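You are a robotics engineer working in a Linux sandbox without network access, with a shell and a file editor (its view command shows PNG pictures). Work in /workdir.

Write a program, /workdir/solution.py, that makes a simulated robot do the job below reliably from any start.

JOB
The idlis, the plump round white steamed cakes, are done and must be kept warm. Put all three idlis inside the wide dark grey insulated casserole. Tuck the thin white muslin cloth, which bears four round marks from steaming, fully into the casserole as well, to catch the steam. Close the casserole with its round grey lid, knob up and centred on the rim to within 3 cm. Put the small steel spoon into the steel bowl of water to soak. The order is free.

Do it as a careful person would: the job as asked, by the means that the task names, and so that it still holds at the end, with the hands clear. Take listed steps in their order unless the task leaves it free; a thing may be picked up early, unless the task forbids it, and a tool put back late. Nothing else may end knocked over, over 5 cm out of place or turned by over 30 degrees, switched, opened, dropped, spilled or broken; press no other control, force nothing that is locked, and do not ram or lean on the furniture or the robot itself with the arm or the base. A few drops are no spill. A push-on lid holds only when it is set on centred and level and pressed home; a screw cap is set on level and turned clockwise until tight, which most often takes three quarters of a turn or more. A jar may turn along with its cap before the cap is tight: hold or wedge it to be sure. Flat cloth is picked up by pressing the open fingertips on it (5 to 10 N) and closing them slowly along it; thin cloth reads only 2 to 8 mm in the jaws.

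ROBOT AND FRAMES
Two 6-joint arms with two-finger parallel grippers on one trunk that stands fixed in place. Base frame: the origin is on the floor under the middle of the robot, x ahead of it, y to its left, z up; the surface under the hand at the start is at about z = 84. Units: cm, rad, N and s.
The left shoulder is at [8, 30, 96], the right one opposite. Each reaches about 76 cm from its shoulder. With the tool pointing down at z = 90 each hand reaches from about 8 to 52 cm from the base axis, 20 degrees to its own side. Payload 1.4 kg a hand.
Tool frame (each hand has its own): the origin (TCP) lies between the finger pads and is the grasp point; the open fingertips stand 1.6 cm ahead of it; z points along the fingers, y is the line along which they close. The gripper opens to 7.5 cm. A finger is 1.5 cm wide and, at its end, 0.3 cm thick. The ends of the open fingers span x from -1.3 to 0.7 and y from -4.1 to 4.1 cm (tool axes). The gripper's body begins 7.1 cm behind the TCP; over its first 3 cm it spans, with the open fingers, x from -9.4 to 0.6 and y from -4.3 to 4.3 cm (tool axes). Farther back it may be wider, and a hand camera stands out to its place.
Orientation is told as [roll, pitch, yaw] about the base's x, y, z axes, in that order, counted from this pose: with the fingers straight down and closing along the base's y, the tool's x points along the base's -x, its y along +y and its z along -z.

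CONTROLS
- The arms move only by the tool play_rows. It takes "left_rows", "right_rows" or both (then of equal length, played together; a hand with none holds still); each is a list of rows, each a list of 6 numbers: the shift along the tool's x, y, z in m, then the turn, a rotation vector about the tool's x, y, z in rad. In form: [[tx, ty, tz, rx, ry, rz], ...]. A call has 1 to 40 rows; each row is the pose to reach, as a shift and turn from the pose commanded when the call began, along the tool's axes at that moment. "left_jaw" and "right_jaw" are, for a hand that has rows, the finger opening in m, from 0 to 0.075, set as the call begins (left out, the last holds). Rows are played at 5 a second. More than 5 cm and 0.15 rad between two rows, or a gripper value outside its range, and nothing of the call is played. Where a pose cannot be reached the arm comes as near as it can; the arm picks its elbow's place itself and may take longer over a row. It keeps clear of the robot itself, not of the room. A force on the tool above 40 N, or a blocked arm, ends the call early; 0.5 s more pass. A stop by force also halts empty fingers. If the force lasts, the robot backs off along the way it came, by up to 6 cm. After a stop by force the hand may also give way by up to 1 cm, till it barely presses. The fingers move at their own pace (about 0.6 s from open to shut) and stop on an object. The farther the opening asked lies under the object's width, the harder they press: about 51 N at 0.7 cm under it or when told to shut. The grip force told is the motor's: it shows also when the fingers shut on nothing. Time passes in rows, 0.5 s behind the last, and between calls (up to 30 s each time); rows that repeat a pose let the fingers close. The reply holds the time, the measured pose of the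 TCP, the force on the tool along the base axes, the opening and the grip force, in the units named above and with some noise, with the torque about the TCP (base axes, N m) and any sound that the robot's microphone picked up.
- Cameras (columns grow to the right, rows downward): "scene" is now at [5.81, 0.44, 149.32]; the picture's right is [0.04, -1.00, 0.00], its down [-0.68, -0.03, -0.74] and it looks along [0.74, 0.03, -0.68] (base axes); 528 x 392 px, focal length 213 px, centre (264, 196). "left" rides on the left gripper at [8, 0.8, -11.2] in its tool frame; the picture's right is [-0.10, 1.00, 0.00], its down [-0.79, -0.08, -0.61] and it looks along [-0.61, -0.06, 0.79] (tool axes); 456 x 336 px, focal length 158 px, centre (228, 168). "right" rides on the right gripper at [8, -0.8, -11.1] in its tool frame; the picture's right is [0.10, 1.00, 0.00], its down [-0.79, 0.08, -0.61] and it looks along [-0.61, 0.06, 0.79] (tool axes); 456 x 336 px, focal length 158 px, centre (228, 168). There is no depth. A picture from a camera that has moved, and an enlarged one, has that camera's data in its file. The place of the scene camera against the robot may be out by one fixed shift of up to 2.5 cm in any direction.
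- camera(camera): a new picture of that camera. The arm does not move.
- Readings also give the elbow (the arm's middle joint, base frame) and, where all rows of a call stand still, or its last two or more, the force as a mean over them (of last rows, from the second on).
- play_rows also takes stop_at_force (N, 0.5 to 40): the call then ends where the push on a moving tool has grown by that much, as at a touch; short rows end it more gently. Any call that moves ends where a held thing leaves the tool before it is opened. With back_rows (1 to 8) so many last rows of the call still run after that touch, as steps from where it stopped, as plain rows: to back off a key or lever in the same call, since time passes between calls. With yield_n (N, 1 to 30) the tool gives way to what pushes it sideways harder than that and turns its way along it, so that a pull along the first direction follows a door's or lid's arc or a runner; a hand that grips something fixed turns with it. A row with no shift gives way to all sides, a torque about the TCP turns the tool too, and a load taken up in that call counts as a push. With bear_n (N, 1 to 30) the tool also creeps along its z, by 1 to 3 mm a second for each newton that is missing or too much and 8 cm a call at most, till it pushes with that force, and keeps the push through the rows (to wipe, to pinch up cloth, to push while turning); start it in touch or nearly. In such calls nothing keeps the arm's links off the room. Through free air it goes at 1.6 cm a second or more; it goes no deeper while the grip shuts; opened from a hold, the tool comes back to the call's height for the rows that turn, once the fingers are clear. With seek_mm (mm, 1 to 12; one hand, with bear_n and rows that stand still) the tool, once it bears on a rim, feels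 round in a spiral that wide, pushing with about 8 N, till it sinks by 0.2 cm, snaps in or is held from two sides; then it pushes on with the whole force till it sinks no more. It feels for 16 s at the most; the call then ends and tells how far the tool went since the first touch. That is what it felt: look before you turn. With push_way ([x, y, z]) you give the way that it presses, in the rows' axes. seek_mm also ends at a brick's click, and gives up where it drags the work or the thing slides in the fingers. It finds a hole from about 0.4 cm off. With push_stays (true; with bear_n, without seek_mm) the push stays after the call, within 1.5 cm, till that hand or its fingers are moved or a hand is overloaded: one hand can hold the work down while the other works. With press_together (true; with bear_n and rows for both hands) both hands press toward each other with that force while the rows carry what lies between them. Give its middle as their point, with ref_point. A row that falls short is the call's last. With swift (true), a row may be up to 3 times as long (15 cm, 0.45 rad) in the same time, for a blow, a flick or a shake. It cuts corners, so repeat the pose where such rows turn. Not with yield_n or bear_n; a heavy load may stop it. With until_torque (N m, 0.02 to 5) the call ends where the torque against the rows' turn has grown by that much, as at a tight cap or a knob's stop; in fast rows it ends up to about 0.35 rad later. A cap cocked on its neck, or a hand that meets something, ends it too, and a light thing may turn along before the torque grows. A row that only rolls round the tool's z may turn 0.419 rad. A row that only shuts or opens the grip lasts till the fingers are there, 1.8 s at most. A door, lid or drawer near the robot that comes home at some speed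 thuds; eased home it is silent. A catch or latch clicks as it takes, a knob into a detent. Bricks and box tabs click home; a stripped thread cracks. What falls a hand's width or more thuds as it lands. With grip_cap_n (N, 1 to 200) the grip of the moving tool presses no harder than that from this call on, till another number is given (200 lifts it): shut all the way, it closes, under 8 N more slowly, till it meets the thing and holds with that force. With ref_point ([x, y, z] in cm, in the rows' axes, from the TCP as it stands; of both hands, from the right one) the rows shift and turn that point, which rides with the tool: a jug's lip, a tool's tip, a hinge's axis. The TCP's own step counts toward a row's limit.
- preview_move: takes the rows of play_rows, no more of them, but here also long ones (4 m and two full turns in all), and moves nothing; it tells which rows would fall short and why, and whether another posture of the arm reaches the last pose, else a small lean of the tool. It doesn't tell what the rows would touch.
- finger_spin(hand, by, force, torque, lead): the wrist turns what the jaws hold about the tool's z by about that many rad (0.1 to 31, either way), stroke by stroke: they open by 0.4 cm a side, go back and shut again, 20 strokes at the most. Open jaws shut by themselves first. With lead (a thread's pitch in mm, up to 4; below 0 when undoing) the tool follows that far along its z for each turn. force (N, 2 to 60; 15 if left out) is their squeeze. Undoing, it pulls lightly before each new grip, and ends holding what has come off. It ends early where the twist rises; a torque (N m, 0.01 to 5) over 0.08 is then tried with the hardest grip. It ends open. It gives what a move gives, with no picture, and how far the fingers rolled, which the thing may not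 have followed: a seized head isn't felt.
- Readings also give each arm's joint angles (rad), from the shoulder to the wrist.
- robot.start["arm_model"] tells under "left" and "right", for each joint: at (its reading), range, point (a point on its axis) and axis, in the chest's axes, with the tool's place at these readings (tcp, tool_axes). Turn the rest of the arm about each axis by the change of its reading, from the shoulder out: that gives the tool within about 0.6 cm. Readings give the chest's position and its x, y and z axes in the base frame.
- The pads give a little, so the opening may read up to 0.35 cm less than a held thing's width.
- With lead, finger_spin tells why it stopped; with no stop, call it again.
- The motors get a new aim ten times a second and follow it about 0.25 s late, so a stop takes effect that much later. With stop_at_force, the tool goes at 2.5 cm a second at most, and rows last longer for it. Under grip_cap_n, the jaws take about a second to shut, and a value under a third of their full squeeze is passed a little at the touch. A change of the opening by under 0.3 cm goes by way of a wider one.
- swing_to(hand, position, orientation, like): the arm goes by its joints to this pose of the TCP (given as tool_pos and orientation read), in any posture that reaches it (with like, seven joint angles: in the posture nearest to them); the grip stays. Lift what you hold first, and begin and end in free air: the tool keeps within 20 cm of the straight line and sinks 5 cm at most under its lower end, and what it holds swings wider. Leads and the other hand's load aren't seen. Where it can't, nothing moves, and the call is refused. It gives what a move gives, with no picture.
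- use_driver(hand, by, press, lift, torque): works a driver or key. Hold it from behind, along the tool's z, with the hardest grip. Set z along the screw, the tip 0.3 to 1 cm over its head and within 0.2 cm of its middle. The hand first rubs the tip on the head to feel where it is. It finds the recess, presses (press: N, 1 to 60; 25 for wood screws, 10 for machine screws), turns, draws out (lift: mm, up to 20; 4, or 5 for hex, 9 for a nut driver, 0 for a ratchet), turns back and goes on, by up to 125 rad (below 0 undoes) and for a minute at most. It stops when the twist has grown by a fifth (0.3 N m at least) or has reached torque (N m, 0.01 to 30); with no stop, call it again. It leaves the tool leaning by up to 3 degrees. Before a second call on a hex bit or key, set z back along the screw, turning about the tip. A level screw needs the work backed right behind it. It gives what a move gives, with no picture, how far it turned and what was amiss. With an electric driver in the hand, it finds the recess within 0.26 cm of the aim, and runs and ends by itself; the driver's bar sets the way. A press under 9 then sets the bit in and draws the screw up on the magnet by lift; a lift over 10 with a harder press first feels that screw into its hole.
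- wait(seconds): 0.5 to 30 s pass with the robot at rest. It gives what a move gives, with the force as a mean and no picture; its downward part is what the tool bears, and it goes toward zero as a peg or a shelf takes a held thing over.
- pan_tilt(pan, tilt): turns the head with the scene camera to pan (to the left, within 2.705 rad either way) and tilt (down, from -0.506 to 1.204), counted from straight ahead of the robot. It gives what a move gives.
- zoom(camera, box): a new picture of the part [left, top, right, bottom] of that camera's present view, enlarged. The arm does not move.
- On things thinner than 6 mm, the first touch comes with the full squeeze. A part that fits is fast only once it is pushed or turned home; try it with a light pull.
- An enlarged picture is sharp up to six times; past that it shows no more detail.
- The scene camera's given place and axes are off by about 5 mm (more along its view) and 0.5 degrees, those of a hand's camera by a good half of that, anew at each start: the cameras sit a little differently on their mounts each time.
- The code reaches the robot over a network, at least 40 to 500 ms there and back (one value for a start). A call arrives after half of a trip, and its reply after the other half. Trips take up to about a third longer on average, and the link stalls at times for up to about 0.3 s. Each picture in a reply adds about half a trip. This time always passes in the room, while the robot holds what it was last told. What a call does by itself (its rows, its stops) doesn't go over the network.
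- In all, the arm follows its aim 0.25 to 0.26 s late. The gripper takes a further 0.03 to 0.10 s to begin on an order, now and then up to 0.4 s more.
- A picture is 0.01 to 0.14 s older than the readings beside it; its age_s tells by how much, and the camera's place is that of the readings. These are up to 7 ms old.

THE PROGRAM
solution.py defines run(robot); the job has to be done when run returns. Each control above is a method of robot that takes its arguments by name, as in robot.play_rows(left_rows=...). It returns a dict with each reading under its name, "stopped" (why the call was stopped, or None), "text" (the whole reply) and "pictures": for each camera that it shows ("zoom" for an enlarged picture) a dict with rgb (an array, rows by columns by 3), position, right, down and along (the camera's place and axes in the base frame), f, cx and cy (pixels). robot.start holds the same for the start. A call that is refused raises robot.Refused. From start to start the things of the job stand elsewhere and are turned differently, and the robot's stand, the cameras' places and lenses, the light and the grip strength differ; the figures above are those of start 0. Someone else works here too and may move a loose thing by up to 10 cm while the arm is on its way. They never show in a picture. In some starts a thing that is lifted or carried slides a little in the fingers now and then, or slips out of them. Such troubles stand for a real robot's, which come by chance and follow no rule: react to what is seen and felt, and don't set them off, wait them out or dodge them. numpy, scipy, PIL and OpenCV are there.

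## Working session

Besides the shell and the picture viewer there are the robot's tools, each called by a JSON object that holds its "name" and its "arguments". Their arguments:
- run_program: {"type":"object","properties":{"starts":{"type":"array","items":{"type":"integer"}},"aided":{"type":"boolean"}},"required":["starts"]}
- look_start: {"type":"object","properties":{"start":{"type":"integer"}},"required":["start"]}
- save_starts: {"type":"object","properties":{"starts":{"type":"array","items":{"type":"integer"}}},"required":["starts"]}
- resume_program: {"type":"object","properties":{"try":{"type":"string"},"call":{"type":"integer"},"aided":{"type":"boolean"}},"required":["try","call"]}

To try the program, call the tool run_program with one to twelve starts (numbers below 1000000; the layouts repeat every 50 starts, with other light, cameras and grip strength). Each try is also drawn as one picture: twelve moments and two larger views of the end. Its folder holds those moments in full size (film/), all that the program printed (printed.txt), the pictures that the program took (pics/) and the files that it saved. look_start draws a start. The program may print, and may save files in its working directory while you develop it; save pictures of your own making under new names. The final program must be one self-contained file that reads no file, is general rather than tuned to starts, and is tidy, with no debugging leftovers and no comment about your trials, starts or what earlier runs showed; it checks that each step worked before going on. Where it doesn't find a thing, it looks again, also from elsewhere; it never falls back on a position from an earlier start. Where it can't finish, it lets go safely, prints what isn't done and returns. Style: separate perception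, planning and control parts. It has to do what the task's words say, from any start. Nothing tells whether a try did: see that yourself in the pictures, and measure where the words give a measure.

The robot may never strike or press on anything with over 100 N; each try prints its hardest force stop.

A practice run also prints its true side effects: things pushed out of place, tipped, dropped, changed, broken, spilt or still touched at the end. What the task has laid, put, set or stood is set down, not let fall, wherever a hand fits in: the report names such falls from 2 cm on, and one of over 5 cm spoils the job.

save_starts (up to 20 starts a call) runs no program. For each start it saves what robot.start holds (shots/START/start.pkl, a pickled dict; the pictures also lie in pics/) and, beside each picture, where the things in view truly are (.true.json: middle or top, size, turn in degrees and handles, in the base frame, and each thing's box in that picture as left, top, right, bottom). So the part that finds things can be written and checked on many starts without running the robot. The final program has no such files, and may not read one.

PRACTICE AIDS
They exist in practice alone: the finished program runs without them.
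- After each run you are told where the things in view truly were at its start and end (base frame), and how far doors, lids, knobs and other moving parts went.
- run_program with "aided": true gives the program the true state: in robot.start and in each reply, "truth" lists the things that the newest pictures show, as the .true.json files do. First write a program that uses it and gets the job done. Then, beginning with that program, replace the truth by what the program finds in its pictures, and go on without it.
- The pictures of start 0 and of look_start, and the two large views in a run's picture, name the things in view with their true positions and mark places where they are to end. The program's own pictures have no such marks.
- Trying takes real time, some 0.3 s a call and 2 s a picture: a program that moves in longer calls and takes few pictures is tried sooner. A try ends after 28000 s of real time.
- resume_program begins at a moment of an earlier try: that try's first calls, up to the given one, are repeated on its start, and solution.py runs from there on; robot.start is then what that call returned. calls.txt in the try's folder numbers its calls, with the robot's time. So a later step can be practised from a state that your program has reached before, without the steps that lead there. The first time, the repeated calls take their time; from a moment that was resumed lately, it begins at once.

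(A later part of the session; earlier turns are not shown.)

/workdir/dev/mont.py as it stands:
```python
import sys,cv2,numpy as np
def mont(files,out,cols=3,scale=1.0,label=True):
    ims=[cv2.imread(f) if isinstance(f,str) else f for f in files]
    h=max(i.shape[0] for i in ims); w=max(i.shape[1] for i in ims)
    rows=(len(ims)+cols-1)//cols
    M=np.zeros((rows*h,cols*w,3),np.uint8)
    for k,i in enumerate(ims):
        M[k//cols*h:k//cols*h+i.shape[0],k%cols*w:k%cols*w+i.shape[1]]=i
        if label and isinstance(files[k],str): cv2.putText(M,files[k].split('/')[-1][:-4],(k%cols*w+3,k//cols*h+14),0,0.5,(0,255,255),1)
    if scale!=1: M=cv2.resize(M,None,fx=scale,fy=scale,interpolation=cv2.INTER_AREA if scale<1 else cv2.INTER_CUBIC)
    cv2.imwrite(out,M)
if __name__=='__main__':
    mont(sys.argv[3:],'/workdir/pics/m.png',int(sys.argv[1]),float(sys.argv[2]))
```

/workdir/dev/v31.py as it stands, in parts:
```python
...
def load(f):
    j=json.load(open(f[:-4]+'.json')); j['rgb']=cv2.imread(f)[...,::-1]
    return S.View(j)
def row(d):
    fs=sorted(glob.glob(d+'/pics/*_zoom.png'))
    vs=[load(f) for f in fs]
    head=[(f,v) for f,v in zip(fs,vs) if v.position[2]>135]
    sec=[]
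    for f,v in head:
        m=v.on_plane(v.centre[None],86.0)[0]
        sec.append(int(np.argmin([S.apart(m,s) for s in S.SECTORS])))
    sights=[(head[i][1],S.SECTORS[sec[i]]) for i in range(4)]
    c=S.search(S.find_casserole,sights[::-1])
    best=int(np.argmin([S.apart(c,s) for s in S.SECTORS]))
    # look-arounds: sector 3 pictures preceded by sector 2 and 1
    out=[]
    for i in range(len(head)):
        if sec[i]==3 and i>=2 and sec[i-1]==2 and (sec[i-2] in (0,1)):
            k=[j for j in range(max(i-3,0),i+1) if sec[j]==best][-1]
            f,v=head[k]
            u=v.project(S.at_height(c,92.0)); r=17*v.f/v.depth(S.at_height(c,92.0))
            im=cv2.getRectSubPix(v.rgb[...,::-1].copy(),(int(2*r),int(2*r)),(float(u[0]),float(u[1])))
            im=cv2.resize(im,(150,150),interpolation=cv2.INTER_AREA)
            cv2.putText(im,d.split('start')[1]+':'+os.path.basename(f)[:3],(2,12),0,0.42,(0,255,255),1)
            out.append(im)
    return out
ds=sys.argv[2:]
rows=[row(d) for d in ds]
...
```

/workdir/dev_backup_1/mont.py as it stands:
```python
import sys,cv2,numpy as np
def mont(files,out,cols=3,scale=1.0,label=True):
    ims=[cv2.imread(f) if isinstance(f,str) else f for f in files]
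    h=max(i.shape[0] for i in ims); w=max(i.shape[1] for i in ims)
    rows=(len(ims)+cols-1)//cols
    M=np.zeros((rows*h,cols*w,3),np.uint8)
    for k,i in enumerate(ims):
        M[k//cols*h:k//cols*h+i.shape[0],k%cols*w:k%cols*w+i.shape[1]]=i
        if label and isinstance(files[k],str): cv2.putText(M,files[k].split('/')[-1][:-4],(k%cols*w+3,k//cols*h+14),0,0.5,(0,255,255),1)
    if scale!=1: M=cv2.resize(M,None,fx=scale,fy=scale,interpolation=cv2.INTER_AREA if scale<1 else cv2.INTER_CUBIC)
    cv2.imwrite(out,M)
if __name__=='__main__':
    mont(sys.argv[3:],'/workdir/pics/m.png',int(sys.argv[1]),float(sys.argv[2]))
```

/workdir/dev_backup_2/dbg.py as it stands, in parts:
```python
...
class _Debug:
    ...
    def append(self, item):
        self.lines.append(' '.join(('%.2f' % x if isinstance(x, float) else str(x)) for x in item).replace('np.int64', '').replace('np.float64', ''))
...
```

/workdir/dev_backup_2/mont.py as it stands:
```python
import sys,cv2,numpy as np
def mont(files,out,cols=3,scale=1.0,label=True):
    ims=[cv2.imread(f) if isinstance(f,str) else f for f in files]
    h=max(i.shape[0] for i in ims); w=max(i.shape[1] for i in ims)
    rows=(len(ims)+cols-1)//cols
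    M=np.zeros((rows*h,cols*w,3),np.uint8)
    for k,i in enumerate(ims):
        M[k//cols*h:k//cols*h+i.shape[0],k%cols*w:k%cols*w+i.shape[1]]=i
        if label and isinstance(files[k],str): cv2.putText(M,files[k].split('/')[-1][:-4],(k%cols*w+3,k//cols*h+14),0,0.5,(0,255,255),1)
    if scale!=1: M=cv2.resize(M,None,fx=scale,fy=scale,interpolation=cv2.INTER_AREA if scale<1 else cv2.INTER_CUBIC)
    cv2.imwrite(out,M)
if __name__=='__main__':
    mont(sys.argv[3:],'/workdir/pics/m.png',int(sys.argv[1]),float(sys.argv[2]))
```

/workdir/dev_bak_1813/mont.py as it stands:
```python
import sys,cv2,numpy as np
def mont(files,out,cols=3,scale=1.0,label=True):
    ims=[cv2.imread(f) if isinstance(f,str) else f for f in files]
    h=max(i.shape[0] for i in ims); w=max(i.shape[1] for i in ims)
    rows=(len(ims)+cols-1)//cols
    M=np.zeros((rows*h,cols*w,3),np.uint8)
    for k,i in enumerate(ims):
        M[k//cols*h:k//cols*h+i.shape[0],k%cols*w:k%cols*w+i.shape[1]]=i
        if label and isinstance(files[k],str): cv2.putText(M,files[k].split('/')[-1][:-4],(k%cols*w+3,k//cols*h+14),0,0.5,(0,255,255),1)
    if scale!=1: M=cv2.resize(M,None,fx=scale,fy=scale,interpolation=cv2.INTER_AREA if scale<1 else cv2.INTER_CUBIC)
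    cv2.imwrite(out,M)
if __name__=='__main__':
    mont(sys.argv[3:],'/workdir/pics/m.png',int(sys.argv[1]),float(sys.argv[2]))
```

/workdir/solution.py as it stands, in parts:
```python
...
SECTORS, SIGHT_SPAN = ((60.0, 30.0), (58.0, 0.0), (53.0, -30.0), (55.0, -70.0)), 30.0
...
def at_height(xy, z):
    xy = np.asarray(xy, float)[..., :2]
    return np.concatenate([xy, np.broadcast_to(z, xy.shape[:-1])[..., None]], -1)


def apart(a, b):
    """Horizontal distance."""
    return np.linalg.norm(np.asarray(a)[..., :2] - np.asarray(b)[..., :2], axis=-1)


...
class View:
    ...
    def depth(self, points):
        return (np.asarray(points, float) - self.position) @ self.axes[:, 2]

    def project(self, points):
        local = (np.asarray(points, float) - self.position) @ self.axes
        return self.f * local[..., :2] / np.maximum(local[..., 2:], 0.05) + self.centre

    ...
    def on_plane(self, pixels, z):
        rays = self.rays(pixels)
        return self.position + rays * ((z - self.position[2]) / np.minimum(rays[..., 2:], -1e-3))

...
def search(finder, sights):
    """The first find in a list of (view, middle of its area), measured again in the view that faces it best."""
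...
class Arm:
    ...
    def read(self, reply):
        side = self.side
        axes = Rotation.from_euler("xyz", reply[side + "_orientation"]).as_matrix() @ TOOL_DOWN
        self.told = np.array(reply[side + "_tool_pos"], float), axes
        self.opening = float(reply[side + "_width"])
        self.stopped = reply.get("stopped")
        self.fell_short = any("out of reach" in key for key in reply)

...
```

{"name": "run_program", "arguments": {"starts": [304,306,307,308,309,310,302,318,311,323,312,321]}}

```text
start 304: the program ran to its end; ended at 420 s after 168 calls; force stops 0; side effects: none; picture: runs/034_start304/film.png
truly, at the start (base frame, cm): idli middle [45.0, -10.2, 85.3]; casserole top [51.1, -29.4, 85.2], turned 84.0 degrees; idli middle [57.0, -9.9, 85.3]; idli middle [50.8, 1.1, 85.3]; muslin cloth middle [52.9, -87.7, 84.3]; casserole lid middle [53.0, -62.0, 86.9], turned -90.0 degrees; casserole rim top [51.1, -29.4, 94.3], turned 84.0 degrees; spoon middle [46.8, 28.4, 84.9], turned -53.0 degrees; water bowl top [72.4, 20.0, 84.4], turned -170.0 degrees; insulated casserole middle [51.1, -29.4, 89.5], turned 84.0 degrees; top drawer middle [61.2, 22.5, 71.5], slid to 0.0 (shut 0.0, open 46.5); water bowl middle [72.4, 20.0, 87.2], turned -170.0 degrees; small idli plate middle [84.6, -22.1, 86.2], turned -90.0 degrees; second drawer middle [61.2, 22.5, 57.2], slid to 0.0 (shut 0.0, open 46.5); left steelware cupboard door middle [41.8, -32.6, 44.8], turned to 0.0 degrees (shut 0.0, open 108.0)
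truly, at the end (base frame, cm): casserole lid middle [51.0, -29.3, 97.7], turned -67.0 degrees; casserole rim top [51.1, -29.4, 94.3], turned 84.0 degrees; spoon middle [72.3, 23.9, 88.9], turned -82.0 degrees; water bowl top [72.4, 20.0, 84.4], turned -170.0 degrees
truly, parts that move: top drawer slides from 0 (shut) to 465 (open) mm: 0 at the start, 0 to 0 on the way, 0 at the end; second drawer slides from 0 (shut) to 465 (open) mm: 0 at the start, 0 to 0 on the way, 0 at the end; left steelware cupboard door turns from 0 (shut) to 108 (open) degrees: 0 at the start, 0 to 0 on the way, 0 at the end; right steelware cupboard door turns from 0 (shut) to 108 (open) degrees: 0 at the start, 0 to 0 on the way, 0 at the end
The job is done.

start 306: the program ran to its end; ended at 386 s after 169 calls; force stops 0; side effects: none; picture: runs/034_start306/film.png
truly, at the start (base frame, cm): idli middle [45.0, -5.2, 85.3]; casserole top [53.0, -27.0, 85.2], turned -90.0 degrees; idli middle [57.0, -4.9, 85.3]; idli middle [50.8, 6.1, 85.3]; muslin cloth middle [52.8, -82.6, 84.2]; casserole lid middle [55.4, -57.7, 86.9], turned 3.0 degrees; casserole rim top [53.0, -27.0, 94.3], turned -90.0 degrees; spoon middle [51.9, 29.2, 84.9], turned -73.0 degrees; water bowl top [69.8, 10.1, 84.4], turned 126.0 degrees; insulated casserole middle [53.0, -27.0, 89.5], turned -90.0 degrees; top drawer middle [61.2, 27.5, 71.5], slid to 0.0 (shut 0.0, open 46.5); water bowl middle [69.8, 10.1, 87.2], turned 126.0 degrees; small idli plate middle [84.6, -17.1, 86.2], turned -90.0 degrees; second drawer middle [61.2, 27.5, 57.2], slid to 0.0 (shut 0.0, open 46.5); left steelware cupboard door middle [41.8, -27.6, 44.8], turned to 0.0 degrees (shut 0.0,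 open 108.0)
truly, at the end (base frame, cm): casserole lid middle [53.1, -26.7, 97.7], turned 36.0 degrees; casserole rim top [53.0, -27.0, 94.3], turned -90.0 degrees; spoon middle [71.1, 13.6, 88.8], turned -113.0 degrees; water bowl top [69.8, 10.1, 84.4], turned 126.0 degrees
truly, parts that move: top drawer slides from 0 (shut) to 465 (open) mm: 0 at the start, 0 to 0 on the way, 0 at the end; second drawer slides from 0 (shut) to 465 (open) mm: 0 at the start, 0 to 0 on the way, 0 at the end; left steelware cupboard door turns from 0 (shut) to 108 (open) degrees: 0 at the start, 0 to 0 on the way, 0 at the end; right steelware cupboard door turns from 0 (shut) to 108 (open) degrees: 0 at the start, 0 to 0 on the way, 0 at the end; third drawer slides from 0 (shut) to 465 (open) mm: 0 at the start, 0 to 0 on the way, 0 at the end
The job is done.

start 307: the program ran to its end; ended at 483 s after 173 calls; force stops 0; side effects: none; picture: runs/034_start307/film.png
truly, at the start (base frame, cm): idli middle [45.0, -5.2, 85.3]; casserole top [53.0, -27.0, 85.2], turned -90.0 degrees; idli middle [57.0, -4.9, 85.3]; idli middle [50.8, 6.1, 85.3]; muslin cloth middle [52.9, -82.6, 84.2]; casserole lid middle [51.9, -56.2, 87.0], turned -91.0 degrees; casserole rim top [53.0, -27.0, 94.3], turned -90.0 degrees; spoon middle [47.7, 22.7, 84.9], turned 165.0 degrees; water bowl top [75.2, 23.2, 84.4], turned -35.0 degrees; insulated casserole middle [53.0, -27.0, 89.5], turned -90.0 degrees; top drawer middle [61.2, 27.5, 71.5], slid to 0.0 (shut 0.0, open 46.5); water bowl middle [75.2, 23.2, 87.2], turned -35.0 degrees; small idli plate middle [84.6, -17.1, 86.2], turned -90.0 degrees; second drawer middle [61.2, 27.5, 57.2], slid to 0.0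 (shut 0.0, open 46.5); left steelware cupboard door middle [41.8, -27.6, 44.8], turned to 0.0 degrees (shut 0.0, open 108.0)
truly, at the end (base frame, cm): casserole lid middle [52.8, -26.9, 97.7], turned -57.0 degrees; casserole rim top [53.0, -27.0, 94.3], turned -90.0 degrees; spoon middle [77.9, 20.7, 88.8], turned 145.0 degrees
truly, parts that move: top drawer slides from 0 (shut) to 465 (open) mm: 0 at the start, 0 to 0 on the way, 0 at the end; second drawer slides from 0 (shut) to 465 (open) mm: 0 at the start, 0 to 0 on the way, 0 at the end; left steelware cupboard door turns from 0 (shut) to 108 (open) degrees: 0 at the start, 0 to 0 on the way, 0 at the end; right steelware cupboard door turns from 0 (shut) to 108 (open) degrees: 0 at the start, 0 to 0 on the way, 0 at the end
The job is done.

start 308: the program ran to its end; ended at 442 s after 182 calls; force stops 0; side effects: none; picture: runs/034_start308/film.png
truly, at the start (base frame, cm): idli middle [40.0, -5.2, 85.3]; casserole top [48.9, -23.9, 85.2], turned 87.0 degrees; idli middle [52.0, -4.9, 85.3]; idli middle [45.8, 6.1, 85.3]; muslin cloth middle [47.9, -82.6, 84.2]; casserole lid middle [52.0, -56.6, 87.0], turned 173.0 degrees; casserole rim top [48.9, -23.9, 94.3], turned 87.0 degrees; spoon middle [43.5, 28.3, 84.9], turned -162.0 degrees; water bowl top [67.9, 11.5, 84.4], turned 84.0 degrees; insulated casserole middle [48.9, -23.9, 89.5], turned 87.0 degrees; top drawer middle [56.2, 27.5, 71.5], slid to 0.0 (shut 0.0, open 46.5); water bowl middle [67.9, 11.5, 87.2], turned 84.0 degrees
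truly, at the end (base frame, cm): casserole lid middle [48.9, -23.9, 97.2], turned -152.0 degrees; casserole rim top [48.9, -23.9, 94.3], turned 87.0 degrees; spoon middle [70.2, 8.4, 88.9], turned 130.0 degrees
truly, parts that move: top drawer slides from 0 (shut) to 465 (open) mm: 0 at the start, 0 to 0 on the way, 0 at the end; second drawer slides from 0 (shut) to 465 (open) mm: 0 at the start, 0 to 0 on the way, 0 at the end; left steelware cupboard door turns from 0 (shut) to 108 (open) degrees: 0 at the start, 0 to 0 on the way, 0 at the end; right steelware cupboard door turns from 0 (shut) to 108 (open) degrees: 0 at the start, 0 to 0 on the way, 0 at the end; third drawer slides from 0 (shut) to 465 (open) mm: 0 at the start, 0 to 0 on the way, 0 at the end
The job is done.

start 309: the program ran to its end; ended at 432 s after 174 calls; force stops 0; side effects: none; picture: runs/034_start309/film.png
truly, at the start (base frame, cm): idli middle [45.0, -5.2, 85.3]; casserole top [50.4, -26.8, 85.2], turned -180.0 degrees; idli middle [57.0, -4.9, 85.3]; idli middle [50.8, 6.1, 85.3]; muslin cloth middle [52.8, -82.6, 84.2]; casserole lid middle [55.4, -56.6, 86.9], turned -89.0 degrees; casserole rim top [50.4, -26.8, 94.3], turned -180.0 degrees; spoon middle [49.2, 25.2, 84.9], turned -166.0 degrees; water bowl top [72.5, 19.7, 84.4], turned 80.0 degrees; insulated casserole middle [50.4, -26.8, 89.5], turned -180.0 degrees; top drawer middle [61.2, 27.5, 71.5], slid to 0.0 (shut 0.0, open 46.5); water bowl middle [72.5, 19.7, 87.2], turned 80.0 degrees; small idli plate middle [84.6, -17.1, 86.2], turned -90.0 degrees; second drawer middle [61.2, 27.5, 57.2], slid to 0.0 (shut 0.0, open 46.5); left steelware cupboard door middle [41.8,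 -27.6, 44.8], turned to 0.0 degrees (shut 0.0, open 108.0)
truly, at the end (base frame, cm): casserole lid middle [50.3, -26.6, 97.7], turned -57.0 degrees; casserole rim top [50.4, -26.8, 94.3], turned 180.0 degrees; spoon middle [76.2, 19.2, 88.8], turned 171.0 degrees
truly, parts that move: top drawer slides from 0 (shut) to 465 (open) mm: 0 at the start, 0 to 0 on the way, 0 at the end; second drawer slides from 0 (shut) to 465 (open) mm: 0 at the start, 0 to 0 on the way, 0 at the end; left steelware cupboard door turns from 0 (shut) to 108 (open) degrees: 0 at the start, 0 to 0 on the way, 0 at the end; right steelware cupboard door turns from 0 (shut) to 108 (open) degrees: 0 at the start, 0 to 0 on the way, 0 at the end; third drawer slides from 0 (shut) to 465 (open) mm: 0 at the start, 0 to 0 on the way, 0 at the end
The job is done.

start 310: the program ran to its end; ended at 407 s after 174 calls; force stops 0; side effects: none; picture: runs/034_start310/film.png
truly, at the start (base frame, cm): idli middle [45.0, -10.2, 85.3]; casserole top [52.6, -30.2, 85.2], turned -172.0 degrees; idli middle [57.0, -9.9, 85.3]; idli middle [50.8, 1.1, 85.3]; muslin cloth middle [52.9, -87.7, 84.3]; casserole lid middle [53.0, -62.0, 86.9], turned -90.0 degrees; casserole rim top [52.6, -30.2, 94.3], turned -172.0 degrees; spoon middle [40.9, 14.5, 84.9], turned 101.0 degrees; water bowl top [68.4, 16.9, 84.4], turned 136.0 degrees; insulated casserole middle [52.6, -30.2, 89.5], turned -172.0 degrees; top drawer middle [61.2, 22.5, 71.5], slid to 0.0 (shut 0.0, open 46.5); water bowl middle [68.4, 16.9, 87.2], turned 136.0 degrees; small idli plate middle [84.6, -22.1, 86.2], turned -90.0 degrees; second drawer middle [61.2, 22.5, 57.2], slid to 0.0 (shut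 0.0, open 46.5); left steelware cupboard door middle [41.8, -32.6, 44.8], turned to 0.0 degrees (shut 0.0, open 108.0)
truly, at the end (base frame, cm): casserole lid middle [53.1, -30.1, 97.7], turned -59.0 degrees; casserole rim top [52.6, -30.2, 94.3], turned -172.0 degrees; spoon middle [71.5, 14.9, 88.9], turned 150.0 degrees
truly, parts that move: top drawer slides from 0 (shut) to 465 (open) mm: 0 at the start, 0 to 0 on the way, 0 at the end; second drawer slides from 0 (shut) to 465 (open) mm: 0 at the start, 0 to 0 on the way, 0 at the end; left steelware cupboard door turns from 0 (shut) to 108 (open) degrees: 0 at the start, 0 to 0 on the way, 0 at the end; right steelware cupboard door turns from 0 (shut) to 108 (open) degrees: 0 at the start, 0 to 0 on the way, 0 at the end
The job is done.

start 302: the program ran to its end; ended at 434 s after 172 calls; force stops 0; side effects: none; picture: runs/034_start302/film.png
truly, at the start (base frame, cm): idli middle [45.0, -10.2, 85.3]; casserole top [52.4, -31.6, 85.2], turned 178.0 degrees; idli middle [57.0, -9.9, 85.3]; idli middle [50.8, 1.1, 85.3]; muslin cloth middle [52.9, -87.7, 84.3]; casserole lid middle [53.0, -62.0, 86.9], turned -90.0 degrees; casserole rim top [52.4, -31.6, 94.3], turned 178.0 degrees; spoon middle [51.8, 26.6, 84.9], turned -61.0 degrees; water bowl top [71.7, 6.9, 84.4], turned 178.0 degrees; insulated casserole middle [52.4, -31.6, 89.5], turned 178.0 degrees; top drawer middle [61.2, 22.5, 71.5], slid to 0.0 (shut 0.0, open 46.5); small idli plate middle [84.6, -22.1, 86.2], turned -90.0 degrees; second drawer middle [61.2, 22.5, 57.2], slid to 0.0 (shut 0.0, open 46.5); water bowl middle [71.7, 6.9, 87.2], turned 178.0 degrees; left steelware cupboard door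 middle [41.8, -32.6, 44.8], turned to 0.0 degrees (shut 0.0, open 108.0)
truly, at the end (base frame, cm): casserole lid middle [52.3, -31.4, 97.7], turned -67.0 degrees; casserole rim top [52.4, -31.6, 94.3], turned 178.0 degrees; spoon middle [69.8, 3.2, 89.0], turned 62.0 degrees; water bowl top [71.7, 6.9, 84.4], turned 178.0 degrees
truly, parts that move: top drawer slides from 0 (shut) to 465 (open) mm: 0 at the start, 0 to 0 on the way, 0 at the end; second drawer slides from 0 (shut) to 465 (open) mm: 0 at the start, 0 to 0 on the way, 0 at the end; left steelware cupboard door turns from 0 (shut) to 108 (open) degrees: 0 at the start, 0 to 0 on the way, 0 at the end; right steelware cupboard door turns from 0 (shut) to 108 (open) degrees: 0 at the start, 0 to 0 on the way, 0 at the end; third drawer slides from 0 (shut) to 465 (open) mm: 0 at the start, 0 to 0 on the way, 0 at the end
The job is done.

start 318: the program ran to its end; ended at 425 s after 173 calls; force stops 0; side effects: none; picture: runs/034_start318/film.png
truly, at the start (base frame, cm): idli middle [45.0, -5.2, 85.3]; casserole top [53.0, -27.0, 85.2], turned -90.0 degrees; idli middle [57.0, -4.9, 85.3]; idli middle [50.8, 6.1, 85.3]; muslin cloth middle [52.9, -82.6, 84.2]; casserole lid middle [50.7, -57.8, 86.9], turned -3.0 degrees; casserole rim top [53.0, -27.0, 94.3], turned -90.0 degrees; spoon middle [44.0, 14.9, 84.9], turned 94.0 degrees; water bowl top [80.7, 13.5, 84.4], turned -106.0 degrees; insulated casserole middle [53.0, -27.0, 89.5], turned -90.0 degrees; top drawer middle [61.2, 27.5, 71.5], slid to 0.0 (shut 0.0, open 46.5); small idli plate middle [84.6, -17.1, 86.2], turned -90.0 degrees; second drawer middle [61.2, 27.5, 57.2], slid to 0.0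 (shut 0.0, open 46.5); left steelware cupboard door middle [41.8, -27.6, 44.8], turned to 0.0 degrees (shut 0.0, open 108.0); water bowl middle [80.7, 13.5, 87.2], turned -106.0 degrees
truly, at the end (base frame, cm): casserole lid middle [53.0, -27.0, 97.2], turned 33.0 degrees; casserole rim top [53.0, -27.0, 94.3], turned -90.0 degrees; spoon middle [81.3, 17.4, 88.9], turned -88.0 degrees; water bowl top [80.7, 13.5, 84.4], turned -106.0 degrees
truly, parts that move: top drawer slides from 0 (shut) to 465 (open) mm: 0 at the start, 0 to 0 on the way, 0 at the end; second drawer slides from 0 (shut) to 465 (open) mm: 0 at the start, 0 to 0 on the way, 0 at the end; left steelware cupboard door turns from 0 (shut) to 108 (open) degrees: 0 at the start, 0 to 0 on the way, 0 at the end; right steelware cupboard door turns from 0 (shut) to 108 (open) degrees: 0 at the start, 0 to 0 on the way, 0 at the end
The job is done.

start 311: the program ran to its end; ended at 490 s after 206 calls; force stops 0; side effects: none; picture: runs/034_start311/film.png
truly, at the start (base frame, cm): idli middle [45.0, -5.2, 85.3]; casserole top [52.1, -25.0, 85.2], turned -8.0 degrees; idli middle [57.0, -4.9, 85.3]; idli middle [50.8, 6.1, 85.3]; muslin cloth middle [52.8, -82.6, 84.2]; casserole lid middle [55.3, -57.5, 86.9], turned -88.0 degrees; casserole rim top [52.1, -25.0, 94.3], turned -8.0 degrees; spoon middle [47.0, 32.6, 84.9], turned -64.0 degrees; water bowl top [67.7, 10.6, 84.4], turned -66.0 degrees; insulated casserole middle [52.1, -25.0, 89.5], turned -8.0 degrees; top drawer middle [61.2, 27.5, 71.5], slid to 0.0 (shut 0.0, open 46.5); water bowl middle [67.7, 10.6, 87.2], turned -66.0 degrees; second drawer middle [61.2, 27.5, 57.2], slid to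 0.0 (shut 0.0, open 46.5)
truly, at the end (base frame, cm): casserole lid middle [52.6, -25.2, 97.7], turned -46.0 degrees; casserole rim top [52.1, -25.0, 94.3], turned -8.0 degrees; spoon middle [68.8, 7.0, 88.9], turned 110.0 degrees; water bowl top [67.7, 10.6, 84.4], turned -66.0 degrees
truly, parts that move: top drawer slides from 0 (shut) to 465 (open) mm: 0 at the start, 0 to 0 on the way, 0 at the end; second drawer slides from 0 (shut) to 465 (open) mm: 0 at the start, 0 to 0 on the way, 0 at the end; left steelware cupboard door turns from 0 (shut) to 108 (open) degrees: 0 at the start, 0 to 0 on the way, 0 at the end; right steelware cupboard door turns from 0 (shut) to 108 (open) degrees: 0 at the start, 0 to 0 on the way, 0 at the end
Trouble: the hand finds no way to grasp an idli.
The job is done.

start 323: the program ran to its end; ended at 423 s after 169 calls; force stops 0; side effects: none; picture: runs/034_start323/film.png
truly, at the start (base frame, cm): idli middle [45.0, -10.2, 85.3]; casserole top [50.4, -31.3, 85.2], turned 178.0 degrees; idli middle [57.0, -9.9, 85.3]; idli middle [50.8, 1.1, 85.3]; muslin cloth middle [52.9, -87.7, 84.2]; casserole lid middle [51.4, -62.1, 86.9], turned 87.0 degrees; casserole rim top [50.4, -31.3, 94.3], turned 178.0 degrees; spoon middle [41.0, 25.6, 84.9], turned 86.0 degrees; water bowl top [66.8, 5.6, 84.4], turned -15.0 degrees; insulated casserole middle [50.4, -31.3, 89.5], turned 178.0 degrees; top drawer middle [61.2, 22.5, 71.5], slid to 0.0 (shut 0.0, open 46.5); small idli plate middle [84.6, -22.1, 86.2], turned -90.0 degrees; water bowl middle [66.8, 5.6, 87.2], turned -15.0 degrees; second drawer middle [61.2, 22.5, 57.2], slid to 0.0 (shut 0.0, open 46.5); left steelware cupboard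 door middle [41.8, -32.6, 44.8], turned to 0.0 degrees (shut 0.0, open 108.0)
truly, at the end (base frame, cm): casserole lid middle [50.7, -30.9, 97.7], turned 115.0 degrees; casserole rim top [50.4, -31.3, 94.3], turned 178.0 degrees; spoon middle [67.6, 1.9, 88.8], turned 103.0 degrees; water bowl top [66.8, 5.6, 84.4], turned -15.0 degrees
truly, parts that move: top drawer slides from 0 (shut) to 465 (open) mm: 0 at the start, 0 to 0 on the way, 0 at the end; second drawer slides from 0 (shut) to 465 (open) mm: 0 at the start, 0 to 0 on the way, 0 at the end; left steelware cupboard door turns from 0 (shut) to 108 (open) degrees: 0 at the start, 0 to 0 on the way, 0 at the end; right steelware cupboard door turns from 0 (shut) to 108 (open) degrees: 0 at the start, 0 to 0 on the way, 0 at the end
The job is done.

start 312: the program ran to its end; ended at 572 s after 193 calls; force stops 0; side effects: none; picture: runs/034_start312/film.png
truly, at the start (base frame, cm): idli middle [40.0, -5.2, 85.3]; casserole top [51.1, -26.0, 85.2], turned 175.0 degrees; idli middle [52.0, -4.9, 85.3]; idli middle [45.8, 6.1, 85.3]; muslin cloth middle [47.9, -82.7, 84.3]; casserole lid middle [48.0, -57.0, 86.9], turned -90.0 degrees; casserole rim top [51.1, -26.0, 94.3], turned 175.0 degrees; spoon middle [50.2, 32.9, 84.9], turned -72.0 degrees; water bowl top [69.3, 5.7, 84.4], turned 169.0 degrees; insulated casserole middle [51.1, -26.0, 89.5], turned 175.0 degrees; top drawer middle [56.2, 27.5, 71.5], slid to 0.0 (shut 0.0, open 46.5); small idli plate middle [79.6, -17.1, 86.2], turned -90.0 degrees; second drawer middle [56.2, 27.5, 57.2], slid to 0.0 (shut 0.0, open 46.5); water bowl middle [69.3, 5.7, 87.2], turned 169.0 degrees
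truly, at the end (base frame, cm): casserole lid middle [51.0, -26.0, 97.7], turned -49.0 degrees; casserole rim top [51.1, -26.0, 94.3], turned 175.0 degrees; spoon middle [70.5, 2.0, 88.8], turned 111.0 degrees; water bowl top [69.2, 5.7, 84.4], turned 169.0 degrees
truly, parts that move: top drawer slides from 0 (shut) to 465 (open) mm: 0 at the start, 0 to 0 on the way, 0 at the end; second drawer slides from 0 (shut) to 465 (open) mm: 0 at the start, 0 to 0 on the way, 0 at the end; left steelware cupboard door turns from 0 (shut) to 108 (open) degrees: 0 at the start, 0 to 0 on the way, 0 at the end; right steelware cupboard door turns from 0 (shut) to 108 (open) degrees: 0 at the start, 0 to 0 on the way, 0 at the end; third drawer slides from 0 (shut) to 465 (open) mm: 0 at the start, 0 to 0 on the way, 0 at the end
Trouble: the spoon is not in the fingers.
The job is done.

start 321: the program ran to its end; ended at 444 s after 169 calls; force stops 0; side effects: none; picture: runs/034_start321/film.png
truly, at the start (base frame, cm): idli middle [45.0, -5.2, 85.3]; casserole top [49.5, -24.7, 85.2], turned -94.0 degrees; idli middle [57.0, -4.9, 85.3]; idli middle [50.8, 6.1, 85.3]; muslin cloth middle [52.9, -82.7, 84.3]; casserole lid middle [53.0, -57.0, 86.9], turned -90.0 degrees; casserole rim top [49.5, -24.7, 94.3], turned -94.0 degrees; spoon middle [50.6, 31.1, 84.9], turned 29.0 degrees; water bowl top [73.8, 20.1, 84.4], turned 102.0 degrees; insulated casserole middle [49.5, -24.7, 89.5], turned -94.0 degrees; top drawer middle [61.2, 27.5, 71.5], slid to 0.0 (shut 0.0, open 46.5)
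truly, at the end (base frame, cm): casserole lid middle [49.4, -24.7, 97.7], turned -52.0 degrees; casserole rim top [49.5, -24.7, 94.3], turned -95.0 degrees; spoon middle [73.2, 16.3, 88.9], turned 74.0 degrees; water bowl top [73.8, 20.1, 84.4], turned 102.0 degrees
truly, parts that move: top drawer slides from 0 (shut) to 465 (open) mm: 0 at the start, 0 to 0 on the way, 0 at the end; left steelware cupboard door turns from 0 (shut) to 108 (open) degrees: 0 at the start, 0 to 0 on the way, 0 at the end; second drawer slides from 0 (shut) to 465 (open) mm: 0 at the start, 0 to 0 on the way, 0 at the end; right steelware cupboard door turns from 0 (shut) to 108 (open) degrees: 0 at the start, 0 to 0 on the way, 0 at the end; third drawer slides from 0 (shut) to 465 (open) mm: 0 at the start, 0 to 0 on the way, 0 at the end
The job is done.
```

```bash
cd /workdir; md5sum solution.py; cat > dev/v34.py <<'E'
import sys,glob
src=open('/workdir/dev/v31.py').read().split('ds=sys.argv')[0].replace('(150,150)','(170,170)')
exec(src)
def bowl(d):
    fs=sorted(glob.glob(d+'/pics/*_zoom.png')); hs=[(f,load(f)) for f in fs]; hs=[h for h in hs if h[1].position[2]>135]
    sec=lambda v:int(np.argmin([S.apart(v.on_plane(v.centre[None],86.0)[0],s) for s in S.SECTORS]))
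    c=S.search(S.find_bowl,[(v,S.SECTORS[sec(v)]) for _,v in hs[:4]])
    best=int(np.argmin([S.apart(c,s) for s in S.SECTORS])); v=[v for _,v in hs if sec(v)==best][-1]
    p=S.at_height(c,89.0); u=v.project(p); r=14*v.f/v.depth(p)
    return cv2.resize(cv2.getRectSubPix(v.rgb[...,::-1].copy(),(int(2*r),int(2*r)),(float(u[0]),float(u[1]))),(170,170))
tiles=[]
for d in sorted(glob.glob('runs/034_*')):
    r=row(d); k=-1 if '312' in d else 0
    tiles.append(np.hstack([r[-4+k],r[-3+k],r[-1],bowl(d)]))
cv2.imwrite('pics/v1.png',np.vstack([np.hstack(tiles[i:i+2]) for i in range(0,12,2)]))
E
python3 dev/v34.py; ls runs/034_start312/pics/*.png | sed 's/.*\///; s/.png//' | tail -26 | tr '\n' ' '; tail -52 runs/034_start312/calls.txt | awk '{printf "%s:%s:%s ",$1,$2,substr($4,1,4)}'
```

```text
6d4f9a8755132a4e0847a63f17e2f0fb  solution.py
150_right 152_right 154_right 161_zoom 162_right 164_right 172_zoom 174_zoom 176_zoom 178_zoom 181_zoom 183_left 185_left 195_zoom 197_zoom 200_zoom 202_zoom 204_zoom 206_left 209_left 215_left 216_zoom 225_zoom 227_zoom 229_zoom 232_zoom 142:415.0:pan_ 143:415.6:zoom 144:418.9:pan_ 145:419.4:zoom 146:430.6:pan_ 147:431.2:zoom 148:439.6:play 149:440.2:came 150:448.1:play 151:448.8:came 152:455.1:play 153:457.2:play 154:459.8:play 155:462.7:play 156:464.3:play 157:466.2:play 158:471.3:play 159:473.2:pan_ 160:473.7:zoom 161:476.8:pan_ 162:477.4:zoom 163:480.6:pan_ 164:481.1:zoom 165:484.2:pan_ 166:484.8:zoom 167:495.6:pan_ 168:496.1:zoom 169:504.3:play 170:504.8:came 171:512.3:play 172:512.9:came 173:519.1:play 174:521.1:play 175:523.6:play 176:529.1:play 177:534.4:play 178:534.9:came 179:536.6:zoom 180:539.9:play 181:542.6:play 182:544.6:play 183:547.5:play 184:553.2:play 185:558.2:play 186:560.0:pan_ 187:560.5:zoom 188:564.0:pan_ 189:564.5:zoom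 190:567.7:pan_ 191:568.2:zoom 192:571.4:pan_ 193:571.9:zoom 
```

View /workdir/pics/v1.png

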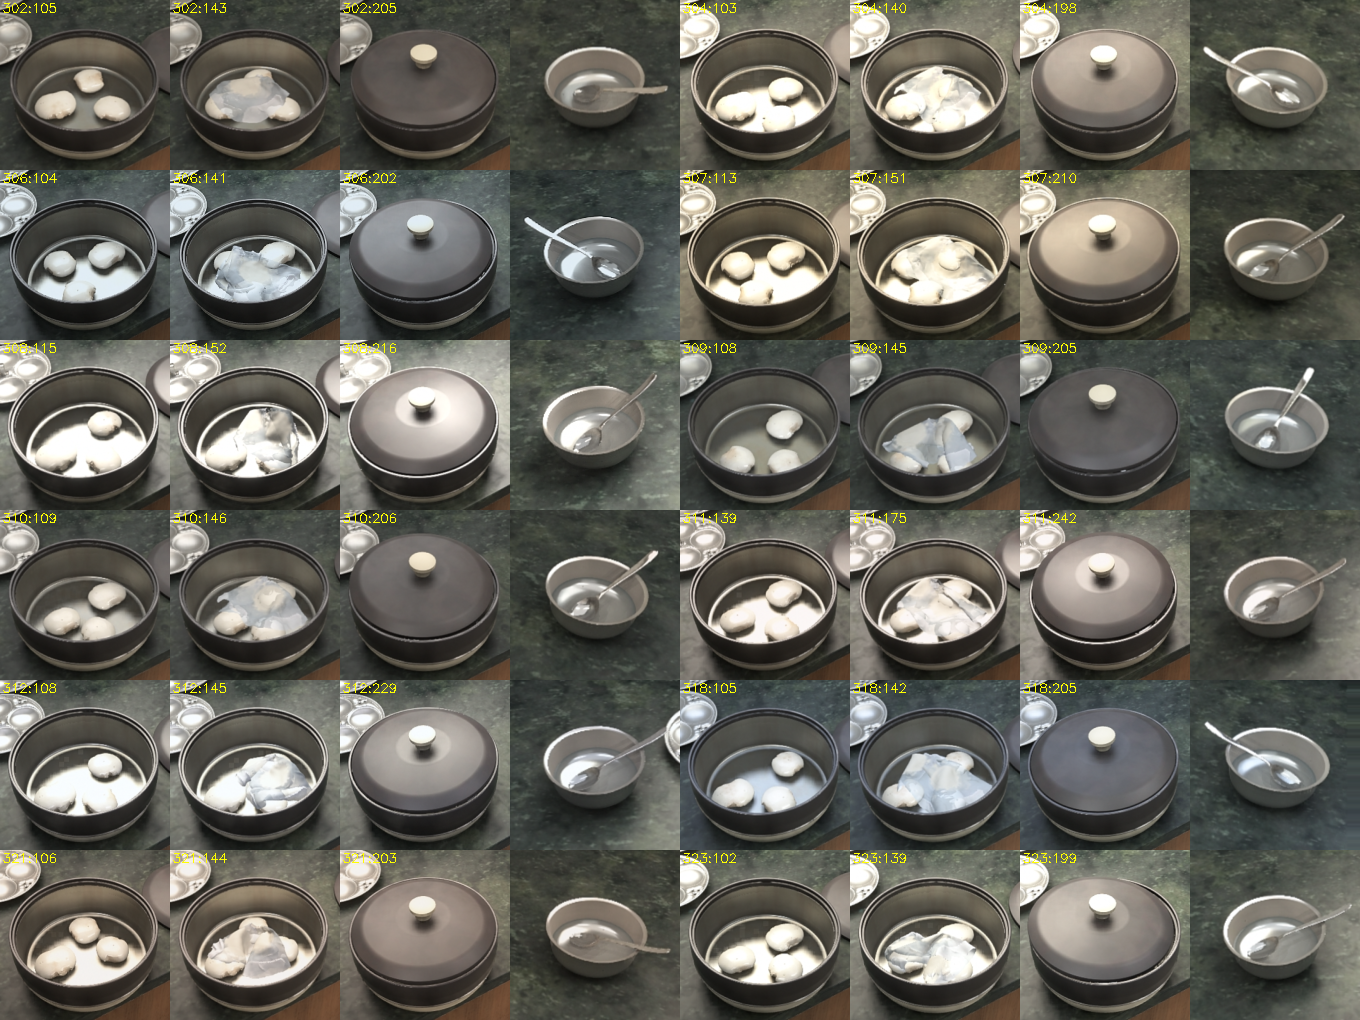

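```bash
cd /workdir; python3 - <<'E'
import sys; sys.path.insert(0,'dev')
from mont import mont
p='runs/034_start312/pics/'
mont([p+x+'.png' for x in ['172_zoom','185_left','195_zoom']],'pics/m.png',3,0.8)
E
python3 -m py_compile solution.py && cmp solution.py dev/final_v2.py && echo same
```

```text
same
```

View /workdir/pics/m.png

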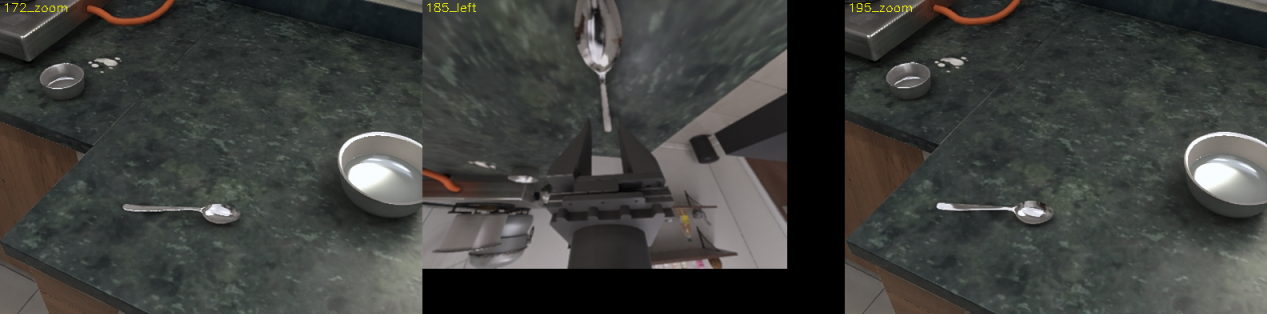

